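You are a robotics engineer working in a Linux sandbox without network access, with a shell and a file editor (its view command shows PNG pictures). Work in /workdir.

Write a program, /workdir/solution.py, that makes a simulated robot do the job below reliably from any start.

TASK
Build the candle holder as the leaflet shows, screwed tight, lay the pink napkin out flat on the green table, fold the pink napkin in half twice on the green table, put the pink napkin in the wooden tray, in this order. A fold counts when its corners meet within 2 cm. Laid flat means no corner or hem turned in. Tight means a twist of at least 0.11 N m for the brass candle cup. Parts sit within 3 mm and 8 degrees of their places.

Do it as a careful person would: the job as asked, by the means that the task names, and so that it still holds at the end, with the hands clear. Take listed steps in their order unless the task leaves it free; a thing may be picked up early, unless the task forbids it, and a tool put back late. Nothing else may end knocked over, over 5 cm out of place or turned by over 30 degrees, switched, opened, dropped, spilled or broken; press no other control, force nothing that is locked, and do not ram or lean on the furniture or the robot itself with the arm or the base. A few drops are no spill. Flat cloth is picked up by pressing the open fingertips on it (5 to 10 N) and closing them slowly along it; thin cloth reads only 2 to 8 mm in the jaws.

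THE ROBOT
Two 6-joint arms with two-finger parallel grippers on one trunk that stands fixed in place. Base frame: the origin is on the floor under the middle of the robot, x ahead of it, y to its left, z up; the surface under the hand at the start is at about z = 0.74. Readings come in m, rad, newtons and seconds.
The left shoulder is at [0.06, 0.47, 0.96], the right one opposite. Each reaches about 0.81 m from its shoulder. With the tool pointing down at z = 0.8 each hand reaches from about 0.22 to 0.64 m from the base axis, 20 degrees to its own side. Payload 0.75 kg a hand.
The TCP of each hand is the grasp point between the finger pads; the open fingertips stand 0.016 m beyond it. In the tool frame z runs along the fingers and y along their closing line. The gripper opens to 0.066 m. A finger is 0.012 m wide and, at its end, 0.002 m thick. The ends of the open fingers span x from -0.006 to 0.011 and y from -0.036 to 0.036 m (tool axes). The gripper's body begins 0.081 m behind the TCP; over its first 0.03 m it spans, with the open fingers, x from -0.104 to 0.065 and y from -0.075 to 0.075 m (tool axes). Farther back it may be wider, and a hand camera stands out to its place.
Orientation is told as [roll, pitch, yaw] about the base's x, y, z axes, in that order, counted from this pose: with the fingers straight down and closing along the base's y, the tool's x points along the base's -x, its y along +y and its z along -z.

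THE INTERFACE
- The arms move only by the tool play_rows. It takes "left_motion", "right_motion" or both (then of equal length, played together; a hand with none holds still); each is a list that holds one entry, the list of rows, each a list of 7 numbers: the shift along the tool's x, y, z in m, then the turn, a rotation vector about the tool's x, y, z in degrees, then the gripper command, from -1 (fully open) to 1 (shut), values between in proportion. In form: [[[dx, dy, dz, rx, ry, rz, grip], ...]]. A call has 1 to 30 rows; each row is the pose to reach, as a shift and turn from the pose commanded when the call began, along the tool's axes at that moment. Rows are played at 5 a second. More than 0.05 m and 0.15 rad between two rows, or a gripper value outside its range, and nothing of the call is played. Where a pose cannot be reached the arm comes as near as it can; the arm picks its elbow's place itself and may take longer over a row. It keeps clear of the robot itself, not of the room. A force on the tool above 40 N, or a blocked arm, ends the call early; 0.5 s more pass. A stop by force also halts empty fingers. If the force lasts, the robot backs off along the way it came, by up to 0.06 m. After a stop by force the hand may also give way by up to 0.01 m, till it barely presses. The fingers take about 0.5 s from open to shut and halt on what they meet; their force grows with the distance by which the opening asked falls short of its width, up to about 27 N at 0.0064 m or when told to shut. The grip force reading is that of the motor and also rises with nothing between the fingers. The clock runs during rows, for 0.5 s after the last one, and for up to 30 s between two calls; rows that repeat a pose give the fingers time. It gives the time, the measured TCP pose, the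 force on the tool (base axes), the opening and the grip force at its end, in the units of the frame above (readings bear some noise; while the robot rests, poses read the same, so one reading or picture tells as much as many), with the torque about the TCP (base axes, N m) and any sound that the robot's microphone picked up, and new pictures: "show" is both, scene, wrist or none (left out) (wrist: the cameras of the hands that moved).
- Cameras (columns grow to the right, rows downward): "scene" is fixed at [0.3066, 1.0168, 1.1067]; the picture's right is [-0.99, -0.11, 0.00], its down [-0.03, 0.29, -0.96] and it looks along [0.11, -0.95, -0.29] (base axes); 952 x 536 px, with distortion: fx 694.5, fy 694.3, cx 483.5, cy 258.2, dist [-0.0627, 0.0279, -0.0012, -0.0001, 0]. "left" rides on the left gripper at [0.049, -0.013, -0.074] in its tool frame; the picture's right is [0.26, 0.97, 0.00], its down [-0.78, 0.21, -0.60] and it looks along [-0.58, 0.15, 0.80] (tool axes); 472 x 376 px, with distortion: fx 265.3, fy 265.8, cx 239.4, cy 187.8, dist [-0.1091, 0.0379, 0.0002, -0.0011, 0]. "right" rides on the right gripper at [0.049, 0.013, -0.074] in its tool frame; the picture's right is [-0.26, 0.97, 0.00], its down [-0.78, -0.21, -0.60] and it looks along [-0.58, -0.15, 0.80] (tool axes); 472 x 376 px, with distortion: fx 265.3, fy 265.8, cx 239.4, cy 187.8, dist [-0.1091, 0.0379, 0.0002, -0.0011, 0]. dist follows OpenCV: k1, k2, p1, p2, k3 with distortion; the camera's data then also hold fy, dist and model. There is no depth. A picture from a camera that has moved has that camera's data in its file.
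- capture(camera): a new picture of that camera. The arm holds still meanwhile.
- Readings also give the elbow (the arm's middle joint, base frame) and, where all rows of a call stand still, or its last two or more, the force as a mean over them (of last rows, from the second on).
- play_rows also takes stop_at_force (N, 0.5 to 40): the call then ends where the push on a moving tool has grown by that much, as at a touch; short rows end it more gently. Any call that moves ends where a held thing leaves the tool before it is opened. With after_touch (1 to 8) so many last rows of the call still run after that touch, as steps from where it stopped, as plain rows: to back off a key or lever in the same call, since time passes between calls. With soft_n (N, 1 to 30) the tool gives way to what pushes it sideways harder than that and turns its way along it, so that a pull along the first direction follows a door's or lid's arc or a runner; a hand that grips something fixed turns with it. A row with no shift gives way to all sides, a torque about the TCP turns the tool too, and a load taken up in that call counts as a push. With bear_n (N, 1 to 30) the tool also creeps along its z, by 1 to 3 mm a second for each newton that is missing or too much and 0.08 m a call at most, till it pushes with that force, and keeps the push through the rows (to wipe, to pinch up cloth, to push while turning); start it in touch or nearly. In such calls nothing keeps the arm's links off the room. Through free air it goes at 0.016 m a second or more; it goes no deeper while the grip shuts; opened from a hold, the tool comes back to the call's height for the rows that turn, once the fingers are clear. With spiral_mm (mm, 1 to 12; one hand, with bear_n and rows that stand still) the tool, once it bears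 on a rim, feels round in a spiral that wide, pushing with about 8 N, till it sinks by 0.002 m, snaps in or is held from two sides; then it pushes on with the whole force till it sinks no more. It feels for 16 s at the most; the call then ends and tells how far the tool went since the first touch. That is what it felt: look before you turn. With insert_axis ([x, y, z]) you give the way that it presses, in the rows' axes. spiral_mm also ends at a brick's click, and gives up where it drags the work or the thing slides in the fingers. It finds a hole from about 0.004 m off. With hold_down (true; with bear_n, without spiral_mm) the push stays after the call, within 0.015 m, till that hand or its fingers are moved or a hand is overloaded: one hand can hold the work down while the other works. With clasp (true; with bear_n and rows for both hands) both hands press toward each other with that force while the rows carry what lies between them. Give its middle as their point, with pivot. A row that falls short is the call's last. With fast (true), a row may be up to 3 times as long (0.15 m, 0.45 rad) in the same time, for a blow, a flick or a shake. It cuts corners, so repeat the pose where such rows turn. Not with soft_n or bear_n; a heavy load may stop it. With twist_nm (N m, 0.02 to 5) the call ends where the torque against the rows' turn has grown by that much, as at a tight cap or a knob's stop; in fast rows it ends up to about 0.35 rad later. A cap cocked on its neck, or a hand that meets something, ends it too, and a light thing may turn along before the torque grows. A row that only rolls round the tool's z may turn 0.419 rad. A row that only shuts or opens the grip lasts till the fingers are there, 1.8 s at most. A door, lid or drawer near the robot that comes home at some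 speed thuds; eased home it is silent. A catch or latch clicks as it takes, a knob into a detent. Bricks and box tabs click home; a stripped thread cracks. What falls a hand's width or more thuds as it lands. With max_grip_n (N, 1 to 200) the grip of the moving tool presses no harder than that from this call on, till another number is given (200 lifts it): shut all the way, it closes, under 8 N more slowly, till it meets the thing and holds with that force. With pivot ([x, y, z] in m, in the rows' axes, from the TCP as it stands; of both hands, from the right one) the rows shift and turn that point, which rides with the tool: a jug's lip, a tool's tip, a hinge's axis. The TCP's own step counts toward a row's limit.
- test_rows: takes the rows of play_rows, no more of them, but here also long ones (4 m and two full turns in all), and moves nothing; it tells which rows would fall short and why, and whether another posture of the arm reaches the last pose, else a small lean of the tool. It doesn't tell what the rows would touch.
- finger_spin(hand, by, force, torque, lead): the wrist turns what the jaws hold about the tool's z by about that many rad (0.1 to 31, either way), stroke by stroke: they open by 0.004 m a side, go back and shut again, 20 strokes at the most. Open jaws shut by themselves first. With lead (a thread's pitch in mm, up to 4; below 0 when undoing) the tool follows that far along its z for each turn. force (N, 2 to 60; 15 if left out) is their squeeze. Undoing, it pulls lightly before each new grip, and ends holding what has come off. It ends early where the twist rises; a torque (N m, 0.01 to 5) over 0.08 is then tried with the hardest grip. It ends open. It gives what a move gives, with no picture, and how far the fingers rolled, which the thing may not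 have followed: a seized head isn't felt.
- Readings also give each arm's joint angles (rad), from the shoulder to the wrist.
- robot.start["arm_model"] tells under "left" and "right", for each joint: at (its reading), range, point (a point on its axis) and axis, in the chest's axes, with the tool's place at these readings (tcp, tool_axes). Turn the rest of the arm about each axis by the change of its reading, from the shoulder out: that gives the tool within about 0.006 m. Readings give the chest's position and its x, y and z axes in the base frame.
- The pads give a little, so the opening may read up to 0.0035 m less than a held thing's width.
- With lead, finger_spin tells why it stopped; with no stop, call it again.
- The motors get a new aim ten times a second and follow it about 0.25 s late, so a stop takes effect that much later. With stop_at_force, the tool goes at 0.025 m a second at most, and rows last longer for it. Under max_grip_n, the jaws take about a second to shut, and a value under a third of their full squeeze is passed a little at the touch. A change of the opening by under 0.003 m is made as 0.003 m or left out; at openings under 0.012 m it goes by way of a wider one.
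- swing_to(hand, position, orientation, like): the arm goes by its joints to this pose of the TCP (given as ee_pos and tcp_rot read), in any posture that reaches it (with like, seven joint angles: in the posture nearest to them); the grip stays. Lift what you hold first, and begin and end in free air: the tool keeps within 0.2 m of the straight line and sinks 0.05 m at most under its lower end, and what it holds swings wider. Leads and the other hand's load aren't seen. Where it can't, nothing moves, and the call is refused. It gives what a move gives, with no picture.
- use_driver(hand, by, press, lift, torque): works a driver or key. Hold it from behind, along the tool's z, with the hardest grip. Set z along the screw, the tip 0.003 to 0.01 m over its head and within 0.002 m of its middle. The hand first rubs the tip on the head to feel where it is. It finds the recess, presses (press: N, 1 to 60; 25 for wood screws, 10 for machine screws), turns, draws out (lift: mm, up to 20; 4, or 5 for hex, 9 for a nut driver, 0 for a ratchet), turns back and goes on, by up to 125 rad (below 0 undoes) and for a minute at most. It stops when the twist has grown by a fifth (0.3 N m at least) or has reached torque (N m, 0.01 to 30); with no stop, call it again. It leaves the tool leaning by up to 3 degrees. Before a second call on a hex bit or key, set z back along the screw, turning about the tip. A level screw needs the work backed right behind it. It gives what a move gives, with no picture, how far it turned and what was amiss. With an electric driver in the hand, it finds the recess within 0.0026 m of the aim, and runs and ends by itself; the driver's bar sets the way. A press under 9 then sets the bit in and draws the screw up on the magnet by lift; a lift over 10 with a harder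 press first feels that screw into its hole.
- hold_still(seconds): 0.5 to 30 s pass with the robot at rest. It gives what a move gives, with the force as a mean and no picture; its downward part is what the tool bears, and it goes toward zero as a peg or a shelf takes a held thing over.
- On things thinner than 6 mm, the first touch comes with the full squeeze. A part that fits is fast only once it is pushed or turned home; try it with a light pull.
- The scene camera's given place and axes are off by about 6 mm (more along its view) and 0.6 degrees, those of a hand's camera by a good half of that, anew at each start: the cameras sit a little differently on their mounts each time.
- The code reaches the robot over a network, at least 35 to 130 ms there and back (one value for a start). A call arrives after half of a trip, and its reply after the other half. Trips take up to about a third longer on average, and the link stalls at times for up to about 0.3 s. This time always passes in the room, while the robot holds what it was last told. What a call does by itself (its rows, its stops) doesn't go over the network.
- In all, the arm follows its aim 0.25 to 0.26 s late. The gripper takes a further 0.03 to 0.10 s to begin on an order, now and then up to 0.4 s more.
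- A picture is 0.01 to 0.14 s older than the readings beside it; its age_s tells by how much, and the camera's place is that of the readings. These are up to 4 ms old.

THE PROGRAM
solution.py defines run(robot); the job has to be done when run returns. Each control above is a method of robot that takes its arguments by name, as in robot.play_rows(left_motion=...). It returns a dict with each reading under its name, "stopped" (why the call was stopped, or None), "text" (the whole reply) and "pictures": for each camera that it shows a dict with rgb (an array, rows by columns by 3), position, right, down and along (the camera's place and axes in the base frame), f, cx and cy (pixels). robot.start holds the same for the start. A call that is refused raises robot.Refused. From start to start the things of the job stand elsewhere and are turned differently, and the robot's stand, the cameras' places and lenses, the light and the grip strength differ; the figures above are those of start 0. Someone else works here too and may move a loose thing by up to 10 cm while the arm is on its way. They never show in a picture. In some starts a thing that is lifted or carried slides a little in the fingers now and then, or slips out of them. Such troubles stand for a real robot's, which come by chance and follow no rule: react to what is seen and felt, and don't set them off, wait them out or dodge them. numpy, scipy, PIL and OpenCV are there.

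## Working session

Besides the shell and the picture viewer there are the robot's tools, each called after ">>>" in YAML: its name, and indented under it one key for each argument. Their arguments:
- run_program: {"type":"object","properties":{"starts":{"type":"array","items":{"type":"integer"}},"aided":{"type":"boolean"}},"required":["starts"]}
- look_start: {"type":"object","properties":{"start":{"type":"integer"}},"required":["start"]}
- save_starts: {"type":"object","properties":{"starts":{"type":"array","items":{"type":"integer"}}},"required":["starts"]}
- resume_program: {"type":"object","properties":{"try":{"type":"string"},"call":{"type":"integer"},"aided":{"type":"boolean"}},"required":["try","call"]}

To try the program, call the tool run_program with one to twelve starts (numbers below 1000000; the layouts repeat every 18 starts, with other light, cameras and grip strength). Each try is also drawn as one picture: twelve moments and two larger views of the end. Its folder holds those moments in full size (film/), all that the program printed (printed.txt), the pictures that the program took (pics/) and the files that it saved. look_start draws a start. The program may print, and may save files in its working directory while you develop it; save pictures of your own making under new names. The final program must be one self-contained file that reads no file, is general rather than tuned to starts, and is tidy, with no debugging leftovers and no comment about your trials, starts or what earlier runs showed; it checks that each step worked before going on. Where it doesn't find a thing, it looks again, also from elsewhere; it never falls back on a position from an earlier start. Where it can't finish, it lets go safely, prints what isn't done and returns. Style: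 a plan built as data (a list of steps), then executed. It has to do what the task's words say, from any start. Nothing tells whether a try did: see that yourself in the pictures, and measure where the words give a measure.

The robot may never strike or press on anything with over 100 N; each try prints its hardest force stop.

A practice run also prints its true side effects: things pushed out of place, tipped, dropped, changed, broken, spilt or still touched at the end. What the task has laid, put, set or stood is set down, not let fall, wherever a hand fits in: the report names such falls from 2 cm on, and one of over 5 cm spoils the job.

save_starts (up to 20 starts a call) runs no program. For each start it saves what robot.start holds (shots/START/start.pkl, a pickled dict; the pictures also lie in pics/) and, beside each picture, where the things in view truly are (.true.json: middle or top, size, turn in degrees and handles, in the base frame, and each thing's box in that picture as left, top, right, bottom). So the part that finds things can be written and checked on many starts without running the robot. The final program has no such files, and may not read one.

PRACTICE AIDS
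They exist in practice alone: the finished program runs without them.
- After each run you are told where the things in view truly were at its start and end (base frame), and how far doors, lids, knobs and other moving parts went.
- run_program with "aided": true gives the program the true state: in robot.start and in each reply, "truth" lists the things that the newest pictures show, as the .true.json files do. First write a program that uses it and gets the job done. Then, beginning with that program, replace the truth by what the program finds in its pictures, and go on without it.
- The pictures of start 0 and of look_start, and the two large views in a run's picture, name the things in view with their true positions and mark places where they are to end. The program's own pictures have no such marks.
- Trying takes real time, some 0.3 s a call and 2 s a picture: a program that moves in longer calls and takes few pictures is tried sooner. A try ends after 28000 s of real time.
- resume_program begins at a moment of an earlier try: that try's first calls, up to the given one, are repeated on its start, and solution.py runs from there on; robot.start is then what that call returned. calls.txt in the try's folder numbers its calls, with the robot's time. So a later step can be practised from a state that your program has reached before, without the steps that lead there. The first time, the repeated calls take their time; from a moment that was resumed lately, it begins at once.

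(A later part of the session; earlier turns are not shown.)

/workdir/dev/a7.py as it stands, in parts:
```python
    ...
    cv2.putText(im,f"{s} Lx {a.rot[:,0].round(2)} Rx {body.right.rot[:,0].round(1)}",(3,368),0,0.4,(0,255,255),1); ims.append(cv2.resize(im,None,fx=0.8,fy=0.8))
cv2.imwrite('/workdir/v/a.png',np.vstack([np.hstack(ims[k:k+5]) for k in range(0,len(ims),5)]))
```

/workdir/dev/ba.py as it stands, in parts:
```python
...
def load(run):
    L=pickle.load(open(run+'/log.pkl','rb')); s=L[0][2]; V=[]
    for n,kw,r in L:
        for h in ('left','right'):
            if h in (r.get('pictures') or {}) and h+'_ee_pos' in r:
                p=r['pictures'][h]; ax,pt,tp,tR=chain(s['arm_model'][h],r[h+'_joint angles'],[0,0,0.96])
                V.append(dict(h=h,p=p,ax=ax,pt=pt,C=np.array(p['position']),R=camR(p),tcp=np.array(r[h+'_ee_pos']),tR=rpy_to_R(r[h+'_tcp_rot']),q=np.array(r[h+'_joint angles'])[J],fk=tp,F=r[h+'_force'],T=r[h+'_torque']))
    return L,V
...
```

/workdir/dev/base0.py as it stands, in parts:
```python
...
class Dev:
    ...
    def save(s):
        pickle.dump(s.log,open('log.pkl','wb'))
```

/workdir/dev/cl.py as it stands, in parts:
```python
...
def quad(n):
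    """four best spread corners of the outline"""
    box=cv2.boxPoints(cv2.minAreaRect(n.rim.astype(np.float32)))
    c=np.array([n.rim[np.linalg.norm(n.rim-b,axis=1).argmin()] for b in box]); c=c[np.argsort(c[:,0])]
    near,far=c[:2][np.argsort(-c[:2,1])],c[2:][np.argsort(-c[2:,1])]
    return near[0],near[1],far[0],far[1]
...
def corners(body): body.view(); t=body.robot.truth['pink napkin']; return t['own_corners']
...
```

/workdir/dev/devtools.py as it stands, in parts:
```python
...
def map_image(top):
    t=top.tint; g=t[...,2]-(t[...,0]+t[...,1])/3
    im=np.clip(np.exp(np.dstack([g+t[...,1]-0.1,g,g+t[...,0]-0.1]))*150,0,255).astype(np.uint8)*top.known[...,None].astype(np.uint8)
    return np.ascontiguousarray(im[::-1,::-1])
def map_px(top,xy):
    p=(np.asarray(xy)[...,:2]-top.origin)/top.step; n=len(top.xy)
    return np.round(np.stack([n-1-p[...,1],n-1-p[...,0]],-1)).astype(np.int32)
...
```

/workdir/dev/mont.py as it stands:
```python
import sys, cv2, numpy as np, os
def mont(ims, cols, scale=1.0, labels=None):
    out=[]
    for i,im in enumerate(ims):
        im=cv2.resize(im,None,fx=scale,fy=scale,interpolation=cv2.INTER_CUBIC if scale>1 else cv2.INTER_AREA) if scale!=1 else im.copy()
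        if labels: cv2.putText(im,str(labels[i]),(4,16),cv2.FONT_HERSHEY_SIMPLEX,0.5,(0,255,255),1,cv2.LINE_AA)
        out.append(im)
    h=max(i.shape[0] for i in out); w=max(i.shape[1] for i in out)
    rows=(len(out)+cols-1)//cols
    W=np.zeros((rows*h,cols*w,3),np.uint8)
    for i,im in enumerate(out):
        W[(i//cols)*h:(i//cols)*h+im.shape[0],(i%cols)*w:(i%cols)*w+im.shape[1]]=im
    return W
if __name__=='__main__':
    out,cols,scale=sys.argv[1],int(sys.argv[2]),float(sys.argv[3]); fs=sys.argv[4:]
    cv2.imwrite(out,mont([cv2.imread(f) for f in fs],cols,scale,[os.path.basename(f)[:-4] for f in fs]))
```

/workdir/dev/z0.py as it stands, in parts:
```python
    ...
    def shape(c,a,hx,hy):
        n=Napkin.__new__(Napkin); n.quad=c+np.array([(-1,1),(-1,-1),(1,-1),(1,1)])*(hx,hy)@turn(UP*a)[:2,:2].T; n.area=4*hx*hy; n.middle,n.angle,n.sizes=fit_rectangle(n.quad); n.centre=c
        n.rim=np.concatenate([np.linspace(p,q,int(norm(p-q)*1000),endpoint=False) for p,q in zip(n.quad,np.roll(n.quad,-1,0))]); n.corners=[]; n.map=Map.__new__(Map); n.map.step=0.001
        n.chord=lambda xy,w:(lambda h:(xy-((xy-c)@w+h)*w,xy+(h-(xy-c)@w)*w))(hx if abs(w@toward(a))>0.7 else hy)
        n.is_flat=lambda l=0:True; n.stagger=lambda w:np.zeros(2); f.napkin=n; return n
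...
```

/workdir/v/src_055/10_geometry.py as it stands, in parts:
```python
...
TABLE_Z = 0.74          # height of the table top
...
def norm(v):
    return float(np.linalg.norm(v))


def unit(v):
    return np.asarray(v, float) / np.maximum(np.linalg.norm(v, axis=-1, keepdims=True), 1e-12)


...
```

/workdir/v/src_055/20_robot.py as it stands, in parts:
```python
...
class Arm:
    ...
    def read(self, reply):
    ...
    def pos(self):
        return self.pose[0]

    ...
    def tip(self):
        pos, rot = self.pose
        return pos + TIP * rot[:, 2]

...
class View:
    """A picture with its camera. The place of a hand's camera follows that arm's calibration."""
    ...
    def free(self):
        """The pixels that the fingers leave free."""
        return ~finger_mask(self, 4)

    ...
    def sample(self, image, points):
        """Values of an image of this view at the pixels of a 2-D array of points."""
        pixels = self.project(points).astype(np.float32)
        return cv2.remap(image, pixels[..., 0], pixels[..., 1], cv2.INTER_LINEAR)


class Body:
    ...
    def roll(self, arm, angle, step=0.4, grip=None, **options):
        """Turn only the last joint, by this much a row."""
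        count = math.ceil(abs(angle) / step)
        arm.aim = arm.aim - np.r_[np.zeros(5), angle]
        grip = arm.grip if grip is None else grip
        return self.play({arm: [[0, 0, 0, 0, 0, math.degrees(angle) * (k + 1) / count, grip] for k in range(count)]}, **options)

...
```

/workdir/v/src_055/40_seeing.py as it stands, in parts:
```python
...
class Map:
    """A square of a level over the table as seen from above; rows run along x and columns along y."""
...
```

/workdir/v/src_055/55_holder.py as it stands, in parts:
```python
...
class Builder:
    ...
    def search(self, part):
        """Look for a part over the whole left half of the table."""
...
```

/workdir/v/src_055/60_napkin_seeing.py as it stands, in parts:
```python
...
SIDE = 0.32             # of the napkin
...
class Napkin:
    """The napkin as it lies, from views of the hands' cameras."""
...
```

```bash
cd /workdir; cat dev/lib.py; cat > dev/b1.py <<'EOF'
exec(open('/workdir/dev/lib.py').read())
class A: pass
def mkview(t):
    v=View.__new__(View); v.rgb,v.matrix,v.dist,v.pos,v.rot,table,v.free=t; v.arm=A(); v.arm.table=table; v.size=np.array(v.rgb.shape[1::-1]); return v
def looks(test=lambda d:True):
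    for f in sorted(glob.glob('/workdir/v/open/*.pkl')):
        for n,d in pickle.load(open(f,'rb')).items():
            if 'quad' in d and test(d):
                c=d['true']; own=[int(np.linalg.norm(c[:,:2]-q,axis=1).argmin()) for q in d['quad']]
                if len(set(own))<4: continue
                d['own']=own; d['tag']=f"{d['run'][1:3]}_{d['run'][9:]}:{n}"; d['c']=c[own]
                c=c[own][:,:2]; d['tdiag']=np.linalg.norm(c[:2]-c[2:],axis=1); d['tsides']=np.linalg.norm(c-np.roll(c,1,0),axis=1)
                yield d
EOF
cat > dev/b2.py <<'EOF'
exec(open('/workdir/dev/b1.py').read())
ims=[]
for d in looks(lambda d:d['flat']):
    if d['tdiag'].min()<0.4455:
        print(d['tag'],(1000*d['tdiag']).round(),(1000*d['tsides']).round(),'seen',(1000*d['diag']).round(),(1000*d['missing']).round(),'z',(1000*d['c'][:,2]).round(),d['own'])
        k=d['tdiag'].argmin(); V=[mkview(t) for t in d['views']]
        for j in (k,k+2):
            top=Map(V,d['quad'][j],0.04,step=0.0005); im=map_image(top)
            cv2.circle(im,tuple(int(x) for x in map_px(top,d['c'][j])),2,(0,255,255),-1)
            cv2.putText(im,f"{d['tag']} o{d['own'][j]} z{1000*d['c'][j,2]:.0f}",(2,12),0,0.42,(0,0,0),1); cv2.putText(im,f"d{1000*d['tdiag'][k]:.0f} m{1000*d['missing'][j]:.0f}",(2,154),0,0.42,(0,0,0),1); ims.append(im)
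while len(ims)%8: ims.append(ims[0]*0)
cv2.imwrite('/workdir/v/a.png',np.vstack([np.hstack(ims[k:k+8]) for k in range(0,len(ims),8)]))
EOF
python3 dev/b2.py
```

```text
import glob
exec(''.join(open(f).read() for f in sorted(glob.glob('/workdir/src/*.py'))+['/workdir/dev/devtools.py']))
import sys; sys.path.insert(0,"/workdir/dev")
from mont import mont
def bgr(x): return np.ascontiguousarray(x[:,:,::-1])
44_33:134 [444. 455.] [321. 324. 315. 311.] seen [444. 442.] [ 5.  3. 12.  4.] z [ 5.  1. 10.  9.] [3, 2, 1, 0]
48_1:104 [453. 444.] [313. 316. 323. 318.] seen [440. 437.] [ 0.  9.  1. 13.] z [ 7.  1.  1. 13.] [3, 2, 1, 0]
50_1:189 [456. 442.] [317. 318. 318. 317.] seen [445. 439.] [4. 8. 5. 3.] z [ 5. 15.  2. 11.] [3, 2, 1, 0]
50_10:108 [443. 452.] [313. 312. 324. 317.] seen [438. 441.] [11.  8.  3.  7.] z [10.  2.  1.  2.] [3, 2, 1, 0]
50_69:152 [443. 455.] [317. 314. 326. 313.] seen [440. 443.] [6. 6. 4. 3.] z [12.  1.  4.  1.] [3, 2, 1, 0]
51_76:90 [451. 437.] [324. 289. 319. 325.] seen [439. 440.] [2. 3. 2. 6.] z [1. 1. 1. 5.] [3, 2, 1, 0]
51_76:100 [458. 436.] [325. 292. 325. 322.] seen [445. 439.] [ 2.  4. 11.  5.] z [1. 1. 1. 6.] [3, 2, 1, 0]
52_94:70 [456. 438.] [301. 318. 326. 321.] seen [444. 440.] [4. 6. 3. 5.] z [1. 1. 1. 1.] [3, 2, 1, 0]
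54_130:185 [449. 445.] [311. 316. 323. 314.] seen [441. 443.] [8. 2. 4. 5.] z [ 6.  1.  1. 11.] [0, 3, 2, 1]
55_20:577 [434. 447.] [319. 319. 297. 312.] seen [438. 437.] [ 5.  3. 12.  5.] z [1. 3. 1. 2.] [0, 3, 2, 1]
55_23:591 [453. 443.] [307. 319. 324. 316.] seen [441. 438.] [ 6.  5.  5. 14.] z [1. 4. 2. 7.] [2, 1, 0, 3]
55_24:435 [453. 430.] [294. 321. 322. 313.] seen [444. 441.] [ 7.  6.  1. 11.] z [1. 1. 1. 1.] [3, 2, 1, 0]
55_25:611 [452. 437.] [307. 320. 322. 309.] seen [439. 441.] [ 6.  2.  6. 10.] z [1. 7. 1. 1.] [2, 1, 0, 3]
55_27:507 [436. 458.] [306. 308. 327. 324.] seen [440. 446.] [11.  5.  2.  9.] z [1. 1. 1. 1.] [3, 2, 1, 0]
```

View /workdir/v/a.png

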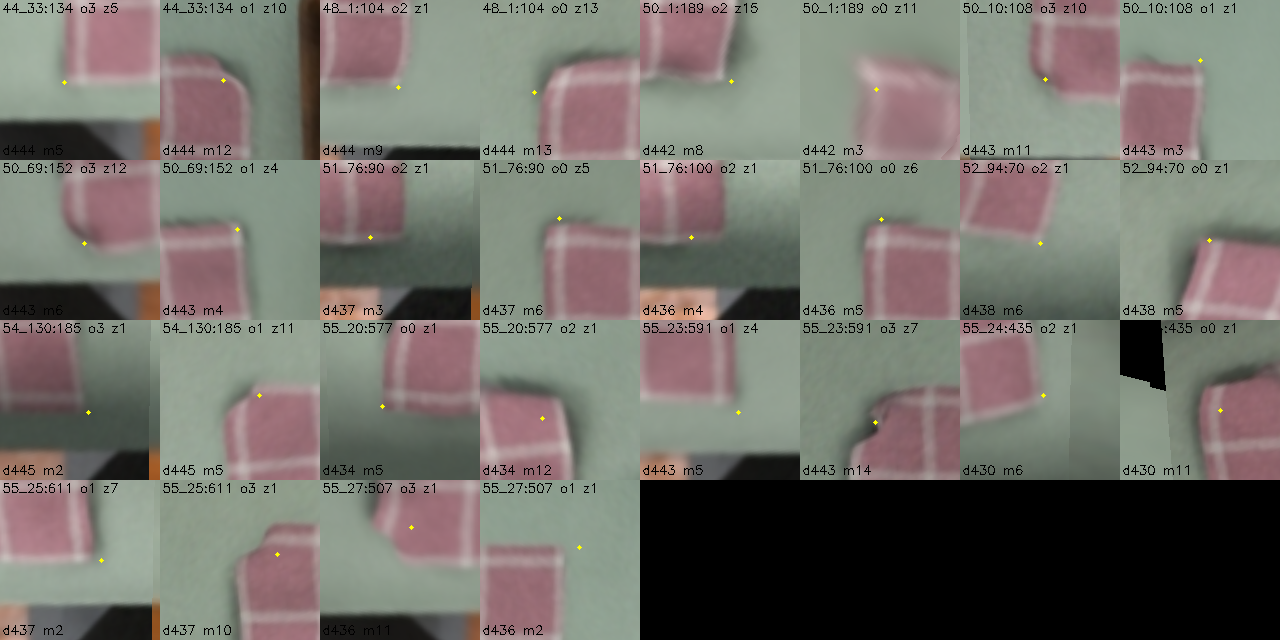

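```bash
cd /workdir; cat > dev/b3.py <<'EOF'
exec(open('/workdir/dev/b1.py').read())
# mean rectified corner images by own corner, for good napkins
S={}
for d in looks(lambda d:d['flat']):
    if d['tdiag'].min()<0.45: continue
    V=[mkview(t) for t in d['views']]
    for j in range(4):
        o=d['own'][j]; c=d['true'][:,:2]
        a=unit(c[(o+1)%4]-c[o]); b=unit(c[o-1]-c[o])
        v=min(V,key=lambda v:norm(v.pos[:2]-c[o]))
        st=np.arange(-0.02,0.1,0.001); P=c[o]+st[:,None,None]*a+st[:,None]*b
        P=np.dstack([P,np.full(P.shape[:2],TABLE_Z+0.001)])
        if v.sample(v.free.astype(np.float32),P).min()<0.99: continue
        S.setdefault(o,[]).append(v.sample(v.tint,P))
pickle.dump(S,open('/workdir/v/corners.pkl','wb'))
rows=[]
for ch,(lo,hi) in enumerate([(-0.05,0.55),(-0.05,0.3),(-0.6,0.4)]):
    rows.append(np.hstack([np.clip((S[o][k][...,ch]-lo)/(hi-lo),0,1)*255 for o in range(4) for k in (0,17,40)]))
cv2.imwrite('/workdir/v/a.png',np.vstack(rows).astype(np.uint8))
print({o:len(v) for o,v in S.items()})
EOF
python3 dev/b3.py; grep -h '^LOOK' runs/055_start*/dev.txt runs/054_start*/dev.txt | python3 -c "
import sys,re,ast,numpy as np
R=[]
for l in sys.stdin:
    w=l.split()
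    if float(w[5])<0.85: continue
    c=np.array(ast.literal_eval(re.search(r'\[\[.*\]\]$',l.strip()).group(0)))[:,:2]
    m=re.search(r'\] (True|False) (\S+) (\S+) \[\[',l)
    R.append((np.linalg.norm(c[:2]-c[2:],axis=1).min(),m.group(2)))
R.sort(); print([(round(a),b) for a,b in R][::4])
"
```

```text
{3: 63, 2: 64, 1: 70, 0: 67}
[(337, '0.85'), (381, '0.89'), (388, '0.89'), (399, '0.92'), (406, '0.84'), (411, '0.92'), (412, '0.85'), (415, '0.89'), (421, '0.95'), (423, '0.98'), (425, '0.9'), (430, '0.98'), (434, '0.96'), (435, '0.97'), (437, '0.99'), (439, '0.96'), (443, '0.98'), (445, '0.99'), (447, '0.97'), (449, '0.98'), (450, '0.97'), (451, '0.98'), (453, '0.98'), (454, '0.99'), (456, '1.0')]
```

View /workdir/v/a.png

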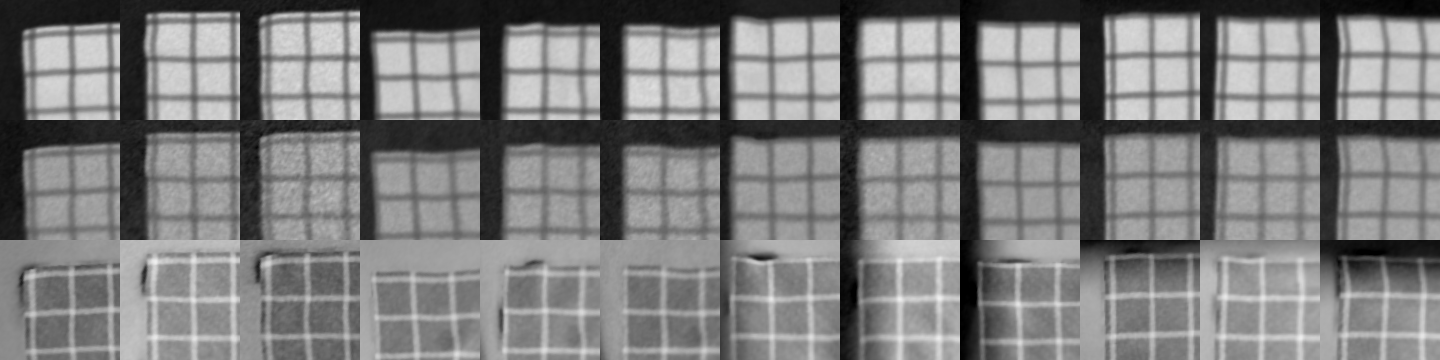

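```bash
cd /workdir; cat > dev/b4.py <<'EOF'
exec(open('/workdir/dev/b1.py').read())
cv2.setNumThreads(1)
ST=np.arange(-0.008,0.0581,0.001)
def pattern(shift):
    fine=np.arange(-0.008,0.0581,0.001)
    inside=np.clip(fine/0.001+0.5,0,1)
    line=np.clip((0.0022-np.abs((fine-shift+0.0197)%0.0394-0.0197))/0.001+0.5,0,1)
    return inside,line
def template(sa,sb):
    (ia,la),(ib,lb)=pattern(sa),pattern(sb)
    return cv2.GaussianBlur((np.outer(ia,ib)*(1-0.55*np.maximum.outer(la,lb))).astype(np.float32),(0,0),1.2)
TS=[template(a,b) for a in (0.0008,0.005) for b in (0.0008,0.005)]
U,W=np.meshgrid(ST,ST,indexing='ij'); TIPM=(U>0.001)&(W>0.001)&(U+W<0.017)
def test(nap,V,k,show=None):
    rim=nap.rim; end=int(np.linalg.norm(rim-nap.quad[k],axis=1).argmin()); L=[]
    for way in (1,-1):
        p=rim[(end+way*np.arange(20,75))%len(rim)]; d=np.linalg.svd(p-p.mean(0),full_matrices=False)[2][0]; L.append((p.mean(0),d*np.sign(d@(p[-1]-p[0]))))
    (a,f),(b,s)=L; xy=a+f*np.linalg.lstsq(np.c_[f,-s],b-a,rcond=None)[0][0]
    st=np.arange(-0.015,0.0651,0.001); P=xy+st[:,None,None]*f+st[:,None]*s; P=np.dstack([P,np.full(P.shape[:2],TABLE_Z+0.001)]); out=[]
    for v in V:
        if v.sample(v.free.astype(np.float32),P)[8:,8:].mean()<0.995: continue
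        im=np.clip(v.sample(v.tint,P)[...,0],0,0.55); best=(-1,)
        for t,T in enumerate(TS):
            r=cv2.matchTemplate(im,T,cv2.TM_CCOEFF_NORMED); i,j=np.unravel_index(r.argmax(),r.shape)
            if r[i,j]>best[0]: best=(r[i,j],t,i,j)
        c,t,i,j=best; T=TS[t]; w=im[i:i+len(T),j:j+len(T)]; A=np.polyfit(T.ravel(),w.ravel(),1); w=(w-A[1])/A[0]
        ins=(U>0.003)&(W>0.003); out.append(dict(c=c,tip=w[TIPM].sum()/T[TIPM].sum(),lines=np.corrcoef(w[ins],T[ins])[0,1],dist=norm(v.pos-P[15,15]),xy=xy+(i-7)*0.001*f+(j-7)*0.001*s,im=w,t=t,skew=f@s))
    return out
if __name__=='__main__':
    R=[]
    for d in looks(lambda d:d['area']>0.945 and d['sides'].min()>0.29):
        V=[mkview(t) for t in d['views']]; nap=Napkin(V,d['true'].mean(0)[:2],0.24); d['quad']=nap.quad
        d['res']=[test(nap,V,k) for k in range(4)]; d['area2']=nap.area/SIDE**2; d.pop('views'); R.append(d)
    pickle.dump(R,open('/workdir/v/b4.pkl','wb')); print(len(R))
EOF
time python3 dev/b4.py; cat > dev/b5.py <<'EOF'
exec(open('/workdir/dev/b1.py').read())
R=pickle.load(open('/workdir/v/b4.pkl','rb'))
rows=[]
for d in R:
    if not all(d['res']): print('unseen',d['tag']); continue
    B=[max(r,key=lambda x:x['c']) for r in d['res']]; q=np.array([b['xy'] for b in B])
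    rows.append((1000*d['tdiag'].min(),1000*d['tsides'].min(),1000*d['c'][:,2].max(),d['flat'],min(b['c'] for b in B),min(b['tip'] for b in B),min(b['lines'] for b in B),1000*np.linalg.norm(q[:2]-q[2:],axis=1).min(),1000*np.linalg.norm(q-np.roll(q,1,0),axis=1).min(),1000*d['diag'].min(),1000*d['missing'].max(),max(abs(b['skew']) for b in B)))
X=np.array(rows,float); np.save('/workdir/v/b5.npy',X)
print('tdiag n flat | c tip lines diag side olddiag missing (10,50,90)')
for lo,hi in ((0,425),(425,432),(432,438),(438,442),(442,446),(446,449),(449,452),(452,470)):
    x=X[(X[:,0]>=lo)&(X[:,0]<hi)]
    print(lo,len(x),int(x[:,3].sum()),*[np.percentile(x[:,k],[10,50,90]).round(2 if k<7 else 0) for k in range(4,11)])
EOF
python3 dev/b5.py
```

```text
229
unseen 50_51:165
unseen 52_1:43
tdiag n flat | c tip lines diag side olddiag missing (10,50,90)
0 26 0 [0.72 0.81 0.89] [-0.21 -0.07  0.07] [0.33 0.48 0.59] [430. 444. 451.] [297. 311. 317.] [411. 424. 433.] [11. 18. 29.]
425 10 1 [0.88 0.91 0.92] [-0.03  0.59  0.83] [0.4  0.57 0.73] [430. 446. 450.] [299. 306. 313.] [424. 430. 435.] [ 7.  9. 11.]
432 28 5 [0.83 0.9  0.92] [-0.07  0.57  0.82] [0.25 0.46 0.76] [434. 444. 453.] [298. 310. 320.] [424. 432. 439.] [ 9. 10. 13.]
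438 16 2 [0.69 0.88 0.93] [0.27 0.61 0.78] [0.31 0.48 0.71] [438. 446. 451.] [297. 309. 315.] [430. 433. 439.] [ 6. 10. 14.]
442 24 6 [0.81 0.92 0.94] [0.16 0.43 0.72] [0.38 0.71 0.8 ] [442. 447. 455.] [309. 315. 318.] [431. 435. 441.] [ 6.  9. 14.]
446 31 8 [0.84 0.93 0.95] [0.45 0.7  0.83] [0.47 0.67 0.8 ] [441. 447. 452.] [308. 313. 318.] [432. 436. 440.] [ 6.  9. 12.]
449 46 37 [0.86 0.94 0.95] [0.43 0.72 0.82] [0.59 0.75 0.82] [446. 451. 456.] [312. 316. 319.] [437. 438. 443.] [ 6.  9. 11.]
452 46 45 [0.9  0.93 0.95] [0.58 0.77 0.87] [0.69 0.78 0.85] [450. 453. 458.] [313. 318. 321.] [440. 443. 447.] [ 5.  9. 11.]
real	0m49.762s
user	0m45.324s
sys	0m4.508s
```

```bash
cd /workdir; cat > dev/b6.py <<'EOF'
exec(open('/workdir/dev/b1.py').read())
R=[d for d in pickle.load(open('/workdir/v/b4.pkl','rb')) if all(d['res'])]
X=np.load('/workdir/v/b5.npy'); td,ts,z,flat,c,tip,lines,diag,side,od,miss,skew=X.T; flat=flat>0
def rep(name,m): print(f'{name:44s}',[f"{int((m&(td>=lo)&(td<hi)).sum())}/{int(((td>=lo)&(td<hi)).sum())}" for lo,hi in ((0,432),(432,440),(440,444),(444,447),(447,450),(450,470))])
rep('old',flat)
for T in (0.3,0.4,0.5):
  for C in (0.86,0.89,0.91):
    for L in (0.5,0.62):
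        rep(f'old tip>{T} c>{C} lines>{L}',flat&(tip>T)&(c>C)&(lines>L))
for D in (444,446,448,450):
    rep(f'diag>{D} side>308 tip.45 c.89 l.6',(diag>D)&(side>308)&(tip>0.45)&(c>0.89)&(lines>0.6))
    rep(f'  and od>435',(diag>D)&(side>308)&(tip>0.45)&(c>0.89)&(lines>0.6)&(od>435))
ims=[]
for d,x in zip(R,X):
    if d['flat'] and (x[0]<446 or x[5]<0.5 or x[4]<0.89 or x[6]<0.6):
        B=[max(r,key=lambda x:x['c']) for r in d['res']]; k=int(np.argmin([min(b['tip']/0.5,b['lines']/0.62,b['c']/0.89) for b in B])); b=B[k]
        im=cv2.resize(np.clip(b['im']*200,0,255).astype(np.uint8),(134,134)); im=cv2.cvtColor(im,cv2.COLOR_GRAY2BGR); col=(0,0,255) if x[0]<446 else (0,160,0)
        cv2.putText(im,f"d{x[0]:.0f} z{1000*d['c'][k,2]:.0f} o{d['own'][k]}",(25,100),0,0.42,col,1); cv2.putText(im,f"c{b['c']:.2f} t{b['tip']:.2f}",(20,115),0,0.42,col,1); cv2.putText(im,f"l{b['lines']:.2f} n{len(d['res'][k])}",(20,130),0,0.42,col,1); ims.append((x[0],im))
ims=[i for _,i in sorted(ims,key=lambda e:e[0])]
while len(ims)%10: ims.append(ims[0]*0)
cv2.imwrite('/workdir/v/a.png',np.vstack([np.hstack(ims[k:k+10]) for k in range(0,len(ims),10)]))
EOF
python3 dev/b6.py
```

```text
old                                          ['1/36', '6/32', '4/24', '3/21', '19/39', '71/75']
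old tip>0.3 c>0.86 lines>0.5                 ['1/36', '0/32', '2/24', '2/21', '15/39', '67/75']
old tip>0.3 c>0.86 lines>0.62                ['0/36', '0/32', '2/24', '2/21', '13/39', '64/75']
old tip>0.3 c>0.89 lines>0.5                 ['1/36', '0/32', '2/24', '1/21', '15/39', '61/75']
old tip>0.3 c>0.89 lines>0.62                ['0/36', '0/32', '2/24', '1/21', '13/39', '58/75']
old tip>0.3 c>0.91 lines>0.5                 ['1/36', '0/32', '2/24', '1/21', '12/39', '55/75']
old tip>0.3 c>0.91 lines>0.62                ['0/36', '0/32', '2/24', '1/21', '12/39', '53/75']
old tip>0.4 c>0.86 lines>0.5                 ['1/36', '0/32', '2/24', '2/21', '14/39', '67/75']
old tip>0.4 c>0.86 lines>0.62                ['0/36', '0/32', '2/24', '2/21', '12/39', '64/75']
old tip>0.4 c>0.89 lines>0.5                 ['1/36', '0/32', '2/24', '1/21', '14/39', '61/75']
old tip>0.4 c>0.89 lines>0.62                ['0/36', '0/32', '2/24', '1/21', '12/39', '58/75']
old tip>0.4 c>0.91 lines>0.5                 ['1/36', '0/32', '2/24', '1/21', '11/39', '55/75']
old tip>0.4 c>0.91 lines>0.62                ['0/36', '0/32', '2/24', '1/21', '11/39', '53/75']
old tip>0.5 c>0.86 lines>0.5                 ['1/36', '0/32', '2/24', '0/21', '11/39', '65/75']
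old tip>0.5 c>0.86 lines>0.62                ['0/36', '0/32', '2/24', '0/21', '9/39', '63/75']
old tip>0.5 c>0.89 lines>0.5                 ['1/36', '0/32', '2/24', '0/21', '11/39', '60/75']
old tip>0.5 c>0.89 lines>0.62                ['0/36', '0/32', '2/24', '0/21', '9/39', '58/75']
old tip>0.5 c>0.91 lines>0.5                 ['1/36', '0/32', '2/24', '0/21', '9/39', '55/75']
old tip>0.5 c>0.91 lines>0.62                ['0/36', '0/32', '2/24', '0/21', '9/39', '53/75']
diag>444 side>308 tip.45 c.89 l.6            ['0/36', '0/32', '4/24', '6/21', '24/39', '59/75']
  and od>435                                 ['0/36', '0/32', '3/24', '1/21', '21/39', '59/75']
diag>446 side>308 tip.45 c.89 l.6            ['0/36', '0/32', '3/24', '2/21', '21/39', '59/75']
  and od>435                                 ['0/36', '0/32', '3/24', '1/21', '20/39', '59/75']
diag>448 side>308 tip.45 c.89 l.6            ['0/36', '0/32', '3/24', '0/21', '13/39', '57/75']
  and od>435                                 ['0/36', '0/32', '3/24', '0/21', '13/39', '57/75']
diag>450 side>308 tip.45 c.89 l.6            ['0/36', '0/32', '2/24', '0/21', '10/39', '50/75']
  and od>435                                 ['0/36', '0/32', '2/24', '0/21', '10/39', '50/75']
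```

View /workdir/v/a.png

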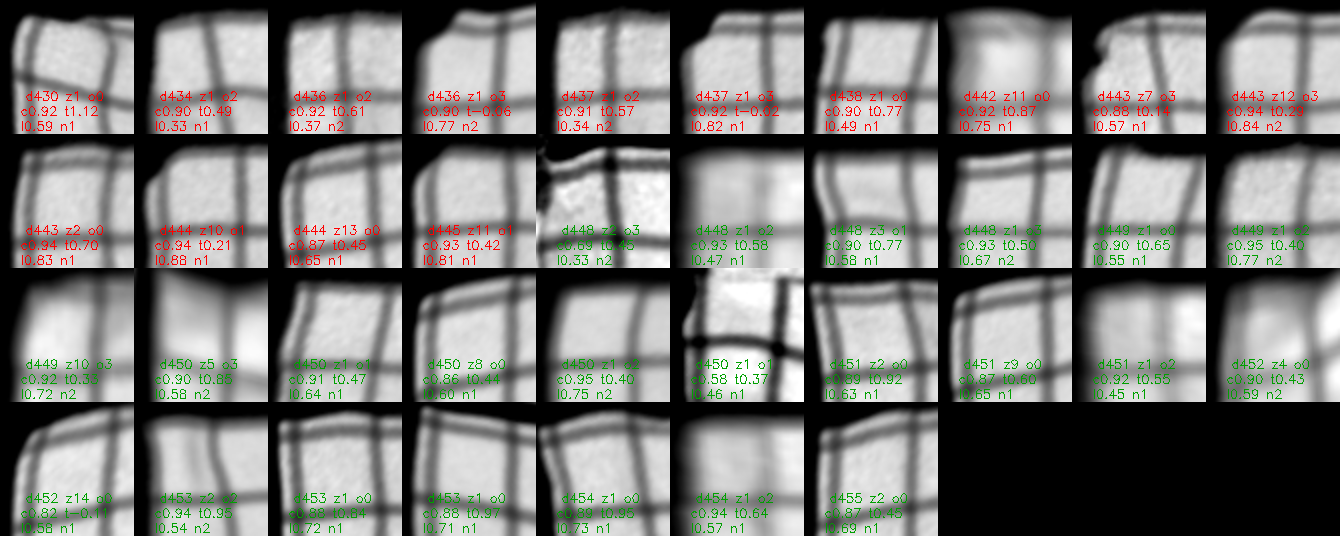

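```bash
cd /workdir; python3 - <<'EOF'
s=open('dev/b4.py').read()
s=s.replace("""    for v in V:
        if v.sample(v.free.astype(np.float32),P)[8:,8:].mean()<0.995: continue
        im=np.clip(v.sample(v.tint,P)[...,0],0,0.55); best=(-1,)""","""    M=nap.map
    for v,tint,seen in zip(V,M.tints,M.seen):
        im=np.clip(M.read(np.where(seen,tint[...,0],M.tint[...,0]),P[...,:2]),0,0.55); best=(-1,)""")
s=s.replace("d['area']>0.945 and d['sides'].min()>0.29","d['area']>0.915 and d['sides'].min()>0.265")
open('dev/b4.py','w').write(s)
EOF
time python3 dev/b4.py; python3 dev/b5.py; cat > dev/b7.py <<'EOF'
exec(open('/workdir/dev/b1.py').read())
R=[d for d in pickle.load(open('/workdir/v/b4.pkl','rb')) if all(d['res'])]
X=np.load('/workdir/v/b5.npy'); td,ts,z,flat,c,tip,lines,diag,side,od,miss,skew=X.T; flat=flat>0
area=np.array([d['area2'] for d in R]); os_=np.array([1000*d['sides'].min() for d in R])
tipb=np.array([min(max(x['tip'] for x in r if x['c']>max(y['c'] for y in r)-0.02) for r in d['res']) for d in R])
linb=np.array([min(max(x['lines'] for x in r) for r in d['res']) for d in R])
def rep(name,m): print(f'{name:44s}',[f"{int((m&(td>=lo)&(td<hi)).sum())}/{int(((td>=lo)&(td<hi)).sum())}" for lo,hi in ((0,432),(432,440),(440,444),(444,447),(447,450),(450,470))])
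rep('old',flat)
for T in (0.3,0.4):
  for L in (0.55,0.62,0.68):
    rep(f'old tip>{T} lines>{L}',flat&(tip>T)&(linb>L))
    for D in (432,435):
        rep(f'   od>{D} tip>{T} lines>{L} diag>445',(od>D)&(area>0.955)&(os_>300)&(tip>T)&(linb>L)&(diag>445))
idx={(d['run'],d['n']):k for k,d in enumerate(R)}
allL={}
for f in glob.glob('/workdir/v/open/*.pkl'):
    for n,d in pickle.load(open(f,'rb')).items(): allL[d['run'],n]=(d['acts'],d['prev'],np.linalg.norm(d['true'][:2,:2]-d['true'][2:,:2],axis=1).min()*1000)
T={}
for (run,n),(acts,prev,t) in allL.items():
    if (run,prev) in idx and len(acts)==1 and acts[0].split()[1] in('square','stroke','sweep'):
        k=idx[run,prev]; kind=('tip0' if tip[k]<0.12 else 'tip1' if tip[k]<0.35 else 'lines' if linb[k]<0.6 else 'sound')
        T.setdefault((acts[0].split()[1]+('O' if acts[0].endswith('over') else ''),kind),[]).append((td[k],t))
for key in sorted(T): a=np.array(T[key]); b=a[a[:,0]<447]; print(key,len(a),'bad before',len(b),'-> good',int((b[:,1]>=447).sum()),'| good before',len(a)-len(b),'-> good',int((a[a[:,0]>=447][:,1]>=447).sum()))
EOF
python3 dev/b7.py
```

```text
340
tdiag n flat | c tip lines diag side olddiag missing (10,50,90)
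0 117 0 [0.74 0.84 0.89] [-0.21  0.11  0.78] [0.14 0.37 0.58] [418. 434. 445.] [270. 290. 313.] [405. 421. 430.] [10. 20. 28.]
425 18 1 [0.82 0.9  0.92] [-0.03  0.58  0.83] [0.21 0.41 0.7 ] [430. 440. 448.] [286. 301. 312.] [420. 428. 434.] [ 7.  9. 14.]
432 34 5 [0.82 0.9  0.92] [-0.06  0.57  0.81] [0.27 0.43 0.76] [432. 442. 453.] [296. 307. 320.] [423. 430. 439.] [ 8. 10. 13.]
438 19 2 [0.61 0.86 0.93] [0.13 0.59 0.78] [0.22 0.45 0.68] [437. 445. 451.] [299. 309. 315.] [429. 431. 439.] [ 6. 11. 16.]
442 27 6 [0.83 0.91 0.94] [0.18 0.44 0.73] [0.4  0.68 0.8 ] [440. 446. 455.] [305. 314. 318.] [429. 434. 440.] [ 6. 10. 16.]
446 32 8 [0.85 0.93 0.95] [0.43 0.71 0.84] [0.47 0.67 0.8 ] [441. 447. 451.] [305. 313. 318.] [433. 436. 440.] [ 6.  9. 13.]
449 47 37 [0.86 0.94 0.95] [0.43 0.72 0.82] [0.59 0.75 0.82] [446. 451. 455.] [312. 316. 319.] [437. 438. 443.] [ 6.  9. 11.]
452 46 45 [0.9  0.93 0.95] [0.58 0.78 0.87] [0.7  0.78 0.85] [450. 454. 458.] [313. 319. 321.] [440. 443. 447.] [ 5.  9. 11.]
old                                          ['1/135', '6/39', '4/28', '3/23', '19/40', '71/75']
old tip>0.3 lines>0.55                       ['1/135', '0/39', '2/28', '2/23', '18/40', '69/75']
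   od>432 tip>0.3 lines>0.55 diag>445        ['1/135', '0/39', '5/28', '8/23', '31/40', '71/75']
   od>435 tip>0.3 lines>0.55 diag>445        ['1/135', '0/39', '4/28', '3/23', '29/40', '71/75']
old tip>0.3 lines>0.62                       ['0/135', '0/39', '2/28', '2/23', '14/40', '67/75']
   od>432 tip>0.3 lines>0.62 diag>445        ['0/135', '0/39', '5/28', '8/23', '27/40', '68/75']
   od>435 tip>0.3 lines>0.62 diag>445        ['0/135', '0/39', '4/28', '3/23', '25/40', '68/75']
old tip>0.3 lines>0.68                       ['0/135', '0/39', '1/28', '1/23', '11/40', '63/75']
   od>432 tip>0.3 lines>0.68 diag>445        ['0/135', '0/39', '4/28', '7/23', '22/40', '65/75']
   od>435 tip>0.3 lines>0.68 diag>445        ['0/135', '0/39', '3/28', '2/23', '20/40', '65/75']
old tip>0.4 lines>0.55                       ['1/135', '0/39', '2/28', '2/23', '17/40', '69/75']
   od>432 tip>0.4 lines>0.55 diag>445        ['1/135', '0/39', '3/28', '8/23', '30/40', '71/75']
   od>435 tip>0.4 lines>0.55 diag>445        ['1/135', '0/39', '3/28', '3/23', '28/40', '71/75']
old tip>0.4 lines>0.62                       ['0/135', '0/39', '2/28', '2/23', '13/40', '67/75']
   od>432 tip>0.4 lines>0.62 diag>445        ['0/135', '0/39', '3/28', '8/23', '26/40', '68/75']
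   od>435 tip>0.4 lines>0.62 diag>445        ['0/135', '0/39', '3/28', '3/23', '24/40', '68/75']
old tip>0.4 lines>0.68                       ['0/135', '0/39', '1/28', '1/23', '10/40', '63/75']
   od>432 tip>0.4 lines>0.68 diag>445        ['0/135', '0/39', '2/28', '7/23', '21/40', '65/75']
   od>435 tip>0.4 lines>0.68 diag>445        ['0/135', '0/39', '2/28', '2/23', '19/40', '65/75']
('square', 'lines') 52 bad before 51 -> good 9 | good before 1 -> good 1
('square', 'sound') 27 bad before 12 -> good 9 | good before 15 -> good 15
('square', 'tip0') 20 bad before 20 -> good 1 | good before 0 -> good 0
('square', 'tip1') 10 bad before 9 -> good 3 | good before 1 -> good 1
('stroke', 'lines') 7 bad before 6 -> good 1 | good before 1 -> good 0
('stroke', 'sound') 2 bad before 1 -> good 0 | good before 1 -> good 1
('stroke', 'tip0') 11 bad before 11 -> good 0 | good before 0 -> good 0
('stroke', 'tip1') 2 bad before 2 -> good 1 | good before 0 -> good 0
('sweep', 'lines') 16 bad before 15 -> good 4 | good before 1 -> good 1
('sweep', 'sound') 6 bad before 3 -> good 2 | good before 3 -> good 1
('sweep', 'tip0') 24 bad before 23 -> good 3 | good before 1 -> good 0
('sweep', 'tip1') 5 bad before 5 -> good 1 | good before 0 -> good 0
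('sweepO', 'lines') 1 bad before 1 -> good 0 | good before 0 -> good 0
('sweepO', 'tip0') 1 bad before 1 -> good 0 | good before 0 -> good 0
('sweepO', 'tip1') 1 bad before 1 -> good 0 | good before 0 -> good 0
real	1m13.480s
user	1m7.061s
sys	0m6.447s
```

```bash
cd /workdir; cat dev/a2.py; python3 dev/a2.py 055 2>&1 | cut -c1-220; cat dev/a1.py | head -40; python3 dev/a1.py 055 | cut -c1-250
```

```text
import sys,re,glob,numpy as np,ast
rows=[]
for B in sys.argv[1:]:
  for d in sorted(glob.glob(f'/workdir/runs/{B}_start*'),key=lambda s:int(s.split('start')[1])):
    step='';cur=None;last=None
    for l in open(d+'/dev.txt'):
        if l.startswith('W STEP'): step=l[7:].strip(); cur={'p':[],'line':[]}
        m=re.search(r'\[\[.*\]\]$',l.strip())
        if l.startswith('LOOK') and m:
            c=np.array(ast.literal_eval(m.group(0)),float)
            if 'again' in step and cur.get('held') is not None:
                D=np.linalg.norm(c[:,None]-c[None],axis=2); h=cur['held']; D0=np.linalg.norm(last[:,None]-last[None],axis=2)
                pr=[(0,3),(1,2)] if D0[0,1]<100 else [(0,1),(3,2)]
                pr.sort(key=lambda p:-last[list(p),0].sum())
                sh=[round(D0[p]-np.linalg.norm(h[p[0]]-h[p[1]])) for p in pr]
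                rows.append(f"{B}_{d.split('start')[1]:4} gap {D.max():4.0f} R {cur['p'][0]} L {cur['p'][1] if len(cur['p'])>1 else ''} dspan {cur.get('ds')} shorten {sh} lineR {cur['line'][-1]}"); cur['held']=None
            last=c
        if 'again' in step:
            if l.startswith('W pinch'): cur['p'].append([round(1000*float(x),1) for x in re.findall(r'[\d\.]+',l)])
            if l.startswith('W slid'): cur['ds']=l.split()[-1]
            if l.startswith('W line'): cur['line'].append([round(1000*float(x)) for x in re.findall(r'-?[\d\.]+',l)])
            if l.startswith('W held') and m: cur['held']=np.array(ast.literal_eval(m.group(0)),float)
            if l.startswith('W AGAIN') and 'got' in l: rows.append(f"{B}_{d.split('start')[1]:4} EMPTY    R {cur['p']} lineR {cur['line'][-1]}")
print('\n'.join(rows))
055_18   gap   12 R [13.1, 3.2, 2.5] L [13.1, 3.5, 3.5] dspan 9 shorten [39, 40] lineR [6, 0]
055_20   gap  156 R [12.6, 2.3, 2.3] L [14.4, 2.3, 1.8] dspan 5 shorten [33, 21] lineR [2, -1]
055_20   EMPTY    R [[14.6, 0.0, 0.0]] lineR [0, -7]
055_20   gap   23 R [13.5, 2.2, 1.6] L [12.8, 3.4, 2.3] dspan 7 shorten [30, 36] lineR [7, -8]
055_21   gap   34 R [12.5, 4.3, 4.3] L [14.0, 2.3, 2.0] dspan 5 shorten [48, 40] lineR [6, -1]
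055_23   gap  117 R [13.8, 3.5, 2.4] L [12.6, 2.4, 2.4] dspan 3 shorten [37, 44] lineR [1, 4]
055_24   EMPTY    R [[15.6, 0.0, 0.0]] lineR [-2, -4]
055_24   EMPTY    R [[15.5, 0.0, 0.0]] lineR [-2, -6]
055_24   EMPTY    R [[16.0, 0.0, 0.0]] lineR [-1, -7]
055_24   EMPTY    R [[16.2, 0.0, 0.0]] lineR [-1, -7]
055_24   EMPTY    R [[15.0, 0.0, 0.0]] lineR [-1, -8]
055_24   EMPTY    R [[16.2, 0.0, 0.0]] lineR [-2, -9]
055_24   EMPTY    R [[16.2, 0.0, 0.0]] lineR [-2, -6]
055_24   EMPTY    R [[14.3, 4.1, 2.2], [13.3, 13.3, 12.8]] lineR [7, -6]
055_25   gap   31 R [14.6, 3.2, 2.2] L [12.9, 4.3, 2.4] dspan 4 shorten [49, 49] lineR [5, 2]
055_26   gap  121 R [13.4, 3.3, 3.3] L [12.1, 2.2, 2.2] dspan 6 shorten [45, 25] lineR [4, -2]
055_26   gap   13 R [13.6, 3.5, 3.5] L [13.2, 3.3, 2.6] dspan 8 shorten [46, 45] lineR [5, 2]
055_27   gap   28 R [13.2, 3.8, 3.8] L [14.3, 3.2, 2.7] dspan 8 shorten [38, 40] lineR [5, -2]
055_30   EMPTY    R [[16.0, 0.0, 0.0]] lineR [-3, -5]
055_30   EMPTY    R [[16.0, 0.0, 0.0]] lineR [-2, -6]
055_30   EMPTY    R [[15.2, 0.0, 0.0]] lineR [-1, -6]
055_30   EMPTY    R [[15.5, 0.0, 0.0]] lineR [-1, -7]
055_30   EMPTY    R [[15.0, 0.0, 0.0]] lineR [-2, -8]
055_30   EMPTY    R [[15.2, 0.0, 0.0]] lineR [-1, -6]
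055_30   EMPTY    R [[15.8, 0.0, 0.0]] lineR [-2, -6]
055_30   EMPTY    R [[15.5, 0.0, 0.0]] lineR [-2, -6]
055_31   gap   18 R [13.7, 4.0, 2.9] L [13.2, 5.3, 5.1] dspan 10 shorten [45, 43] lineR [10, -4]
055_32   gap    7 R [13.3, 3.6, 2.2] L [14.0, 5.0, 2.9] dspan 6 shorten [35, 34] lineR [4, -2]
"""per start: corner gaps at each LOOK after fold steps and while carrying to the tray"""
import sys,re,glob,numpy as np,ast
for d in sorted(glob.glob(f'/workdir/runs/{sys.argv[1]}_start*'),key=lambda s:int(s.split('start')[1])):
    if len(sys.argv)>2 and d.split('start')[1] not in sys.argv[2:]: continue
    out=[];step=''
    for l in open(d+'/dev.txt'):
        if l.startswith('W STEP'): step=l[7:].strip()
        m=re.search(r'\[\[.*\]\]$',l.strip())
        if m and (l.startswith('LOOK') or (l.startswith('W carried') and 'tray' in step)):
            c=np.array(ast.literal_eval(m.group(0)),float); D=np.linalg.norm(c[:,None]-c[None],axis=2)
            sz=re.findall(r'\[([\d\. ]+)\]',l)
            if step=='fold the napkin in half': 
                p=np.sort(D[np.triu_indices(4,1)])[:2]; out.append(f'F1 {p.round().astype(int).tolist()} sz[{sz[2]}]')
            elif 'again' in step: out.append(f'F2 {D.max():.0f} sz[{sz[2]}]')
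            elif 'in the tray' in step: out.append(f'{"T" if l.startswith("LOOK") else "c"}{D.max():.0f}'+(f' sz[{sz[2]}]' if l.startswith('LOOK') else ''))
        if l.startswith('W sweep'): out.append('s')
        if l.startswith('W pinch') and 'tray' in step: out.append('w'+l.split('[')[-1].strip()[:-1])
    print(d.split('start')[1],' '.join(out))
18 s s F1 [7, 11] sz[166. 329.] F2 12 sz[171. 166.] w0.0023 c9 c8 c12 T13 sz[169. 167.]
20 s s s F1 [8, 9] sz[168. 329.] F2 156 sz[210. 200.] s s s F1 [7, 10] sz[168. 333.] F2 309 sz[173. 327.] F2 23 sz[166. 159.] w0.0029 c25 c26 c29 T28 sz[189. 172.]
21 s s F1 [5, 20] sz[170. 330.] F2 34 sz[171. 165.] w0.0027 c28 c27 c29 T28 sz[175. 169.]
23 s s s F1 [7, 18] sz[167. 330.] F2 117 sz[195. 201.] s s s s s s
24 s s F1 [5, 5] sz[167. 333.] F2 309 sz[169. 334.] F2 309 sz[170. 333.] F2 305 sz[171. 332.] F2 301 sz[172. 331.] F2 299 sz[171. 331.] F2 301 sz[172. 330.] F2 301 sz[173. 330.]
25 s s s s s s s s s F1 [8, 14] sz[169. 327.] F2 31 sz[166. 162.] w0.0029 c25 c25 c25 T25 sz[167. 164.]
26 s s s F1 [3, 7] sz[166. 328.] F2 121 sz[202. 206.] s s s s F1 [2, 11] sz[162. 329.] F2 13 sz[168. 161.] w0.0022 c7 c8 c8 T10 sz[168. 170.]
27 s F1 [7, 24] sz[162. 329.] F2 28 sz[167. 162.] w0.003 c14 c13 c10 T11 sz[166. 162.]
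30 s s F1 [2, 6] sz[166. 331.] F2 316 sz[167. 330.] F2 322 sz[168. 331.] F2 319 sz[171. 331.] F2 315 sz[170. 331.] F2 318 sz[167. 331.] F2 318 sz[170. 331.] F2 316 sz[168. 330.]
31 s F1 [7, 8] sz[168. 327.] F2 18 sz[172. 167.] w0.003 c22 c21 c19 T17 sz[179. 165.]
32 s F1 [7, 11] sz[168. 329.] F2 7 sz[167. 163.] w0.0014 c28 c30 c35 T35 sz[181. 175.]
34 
```

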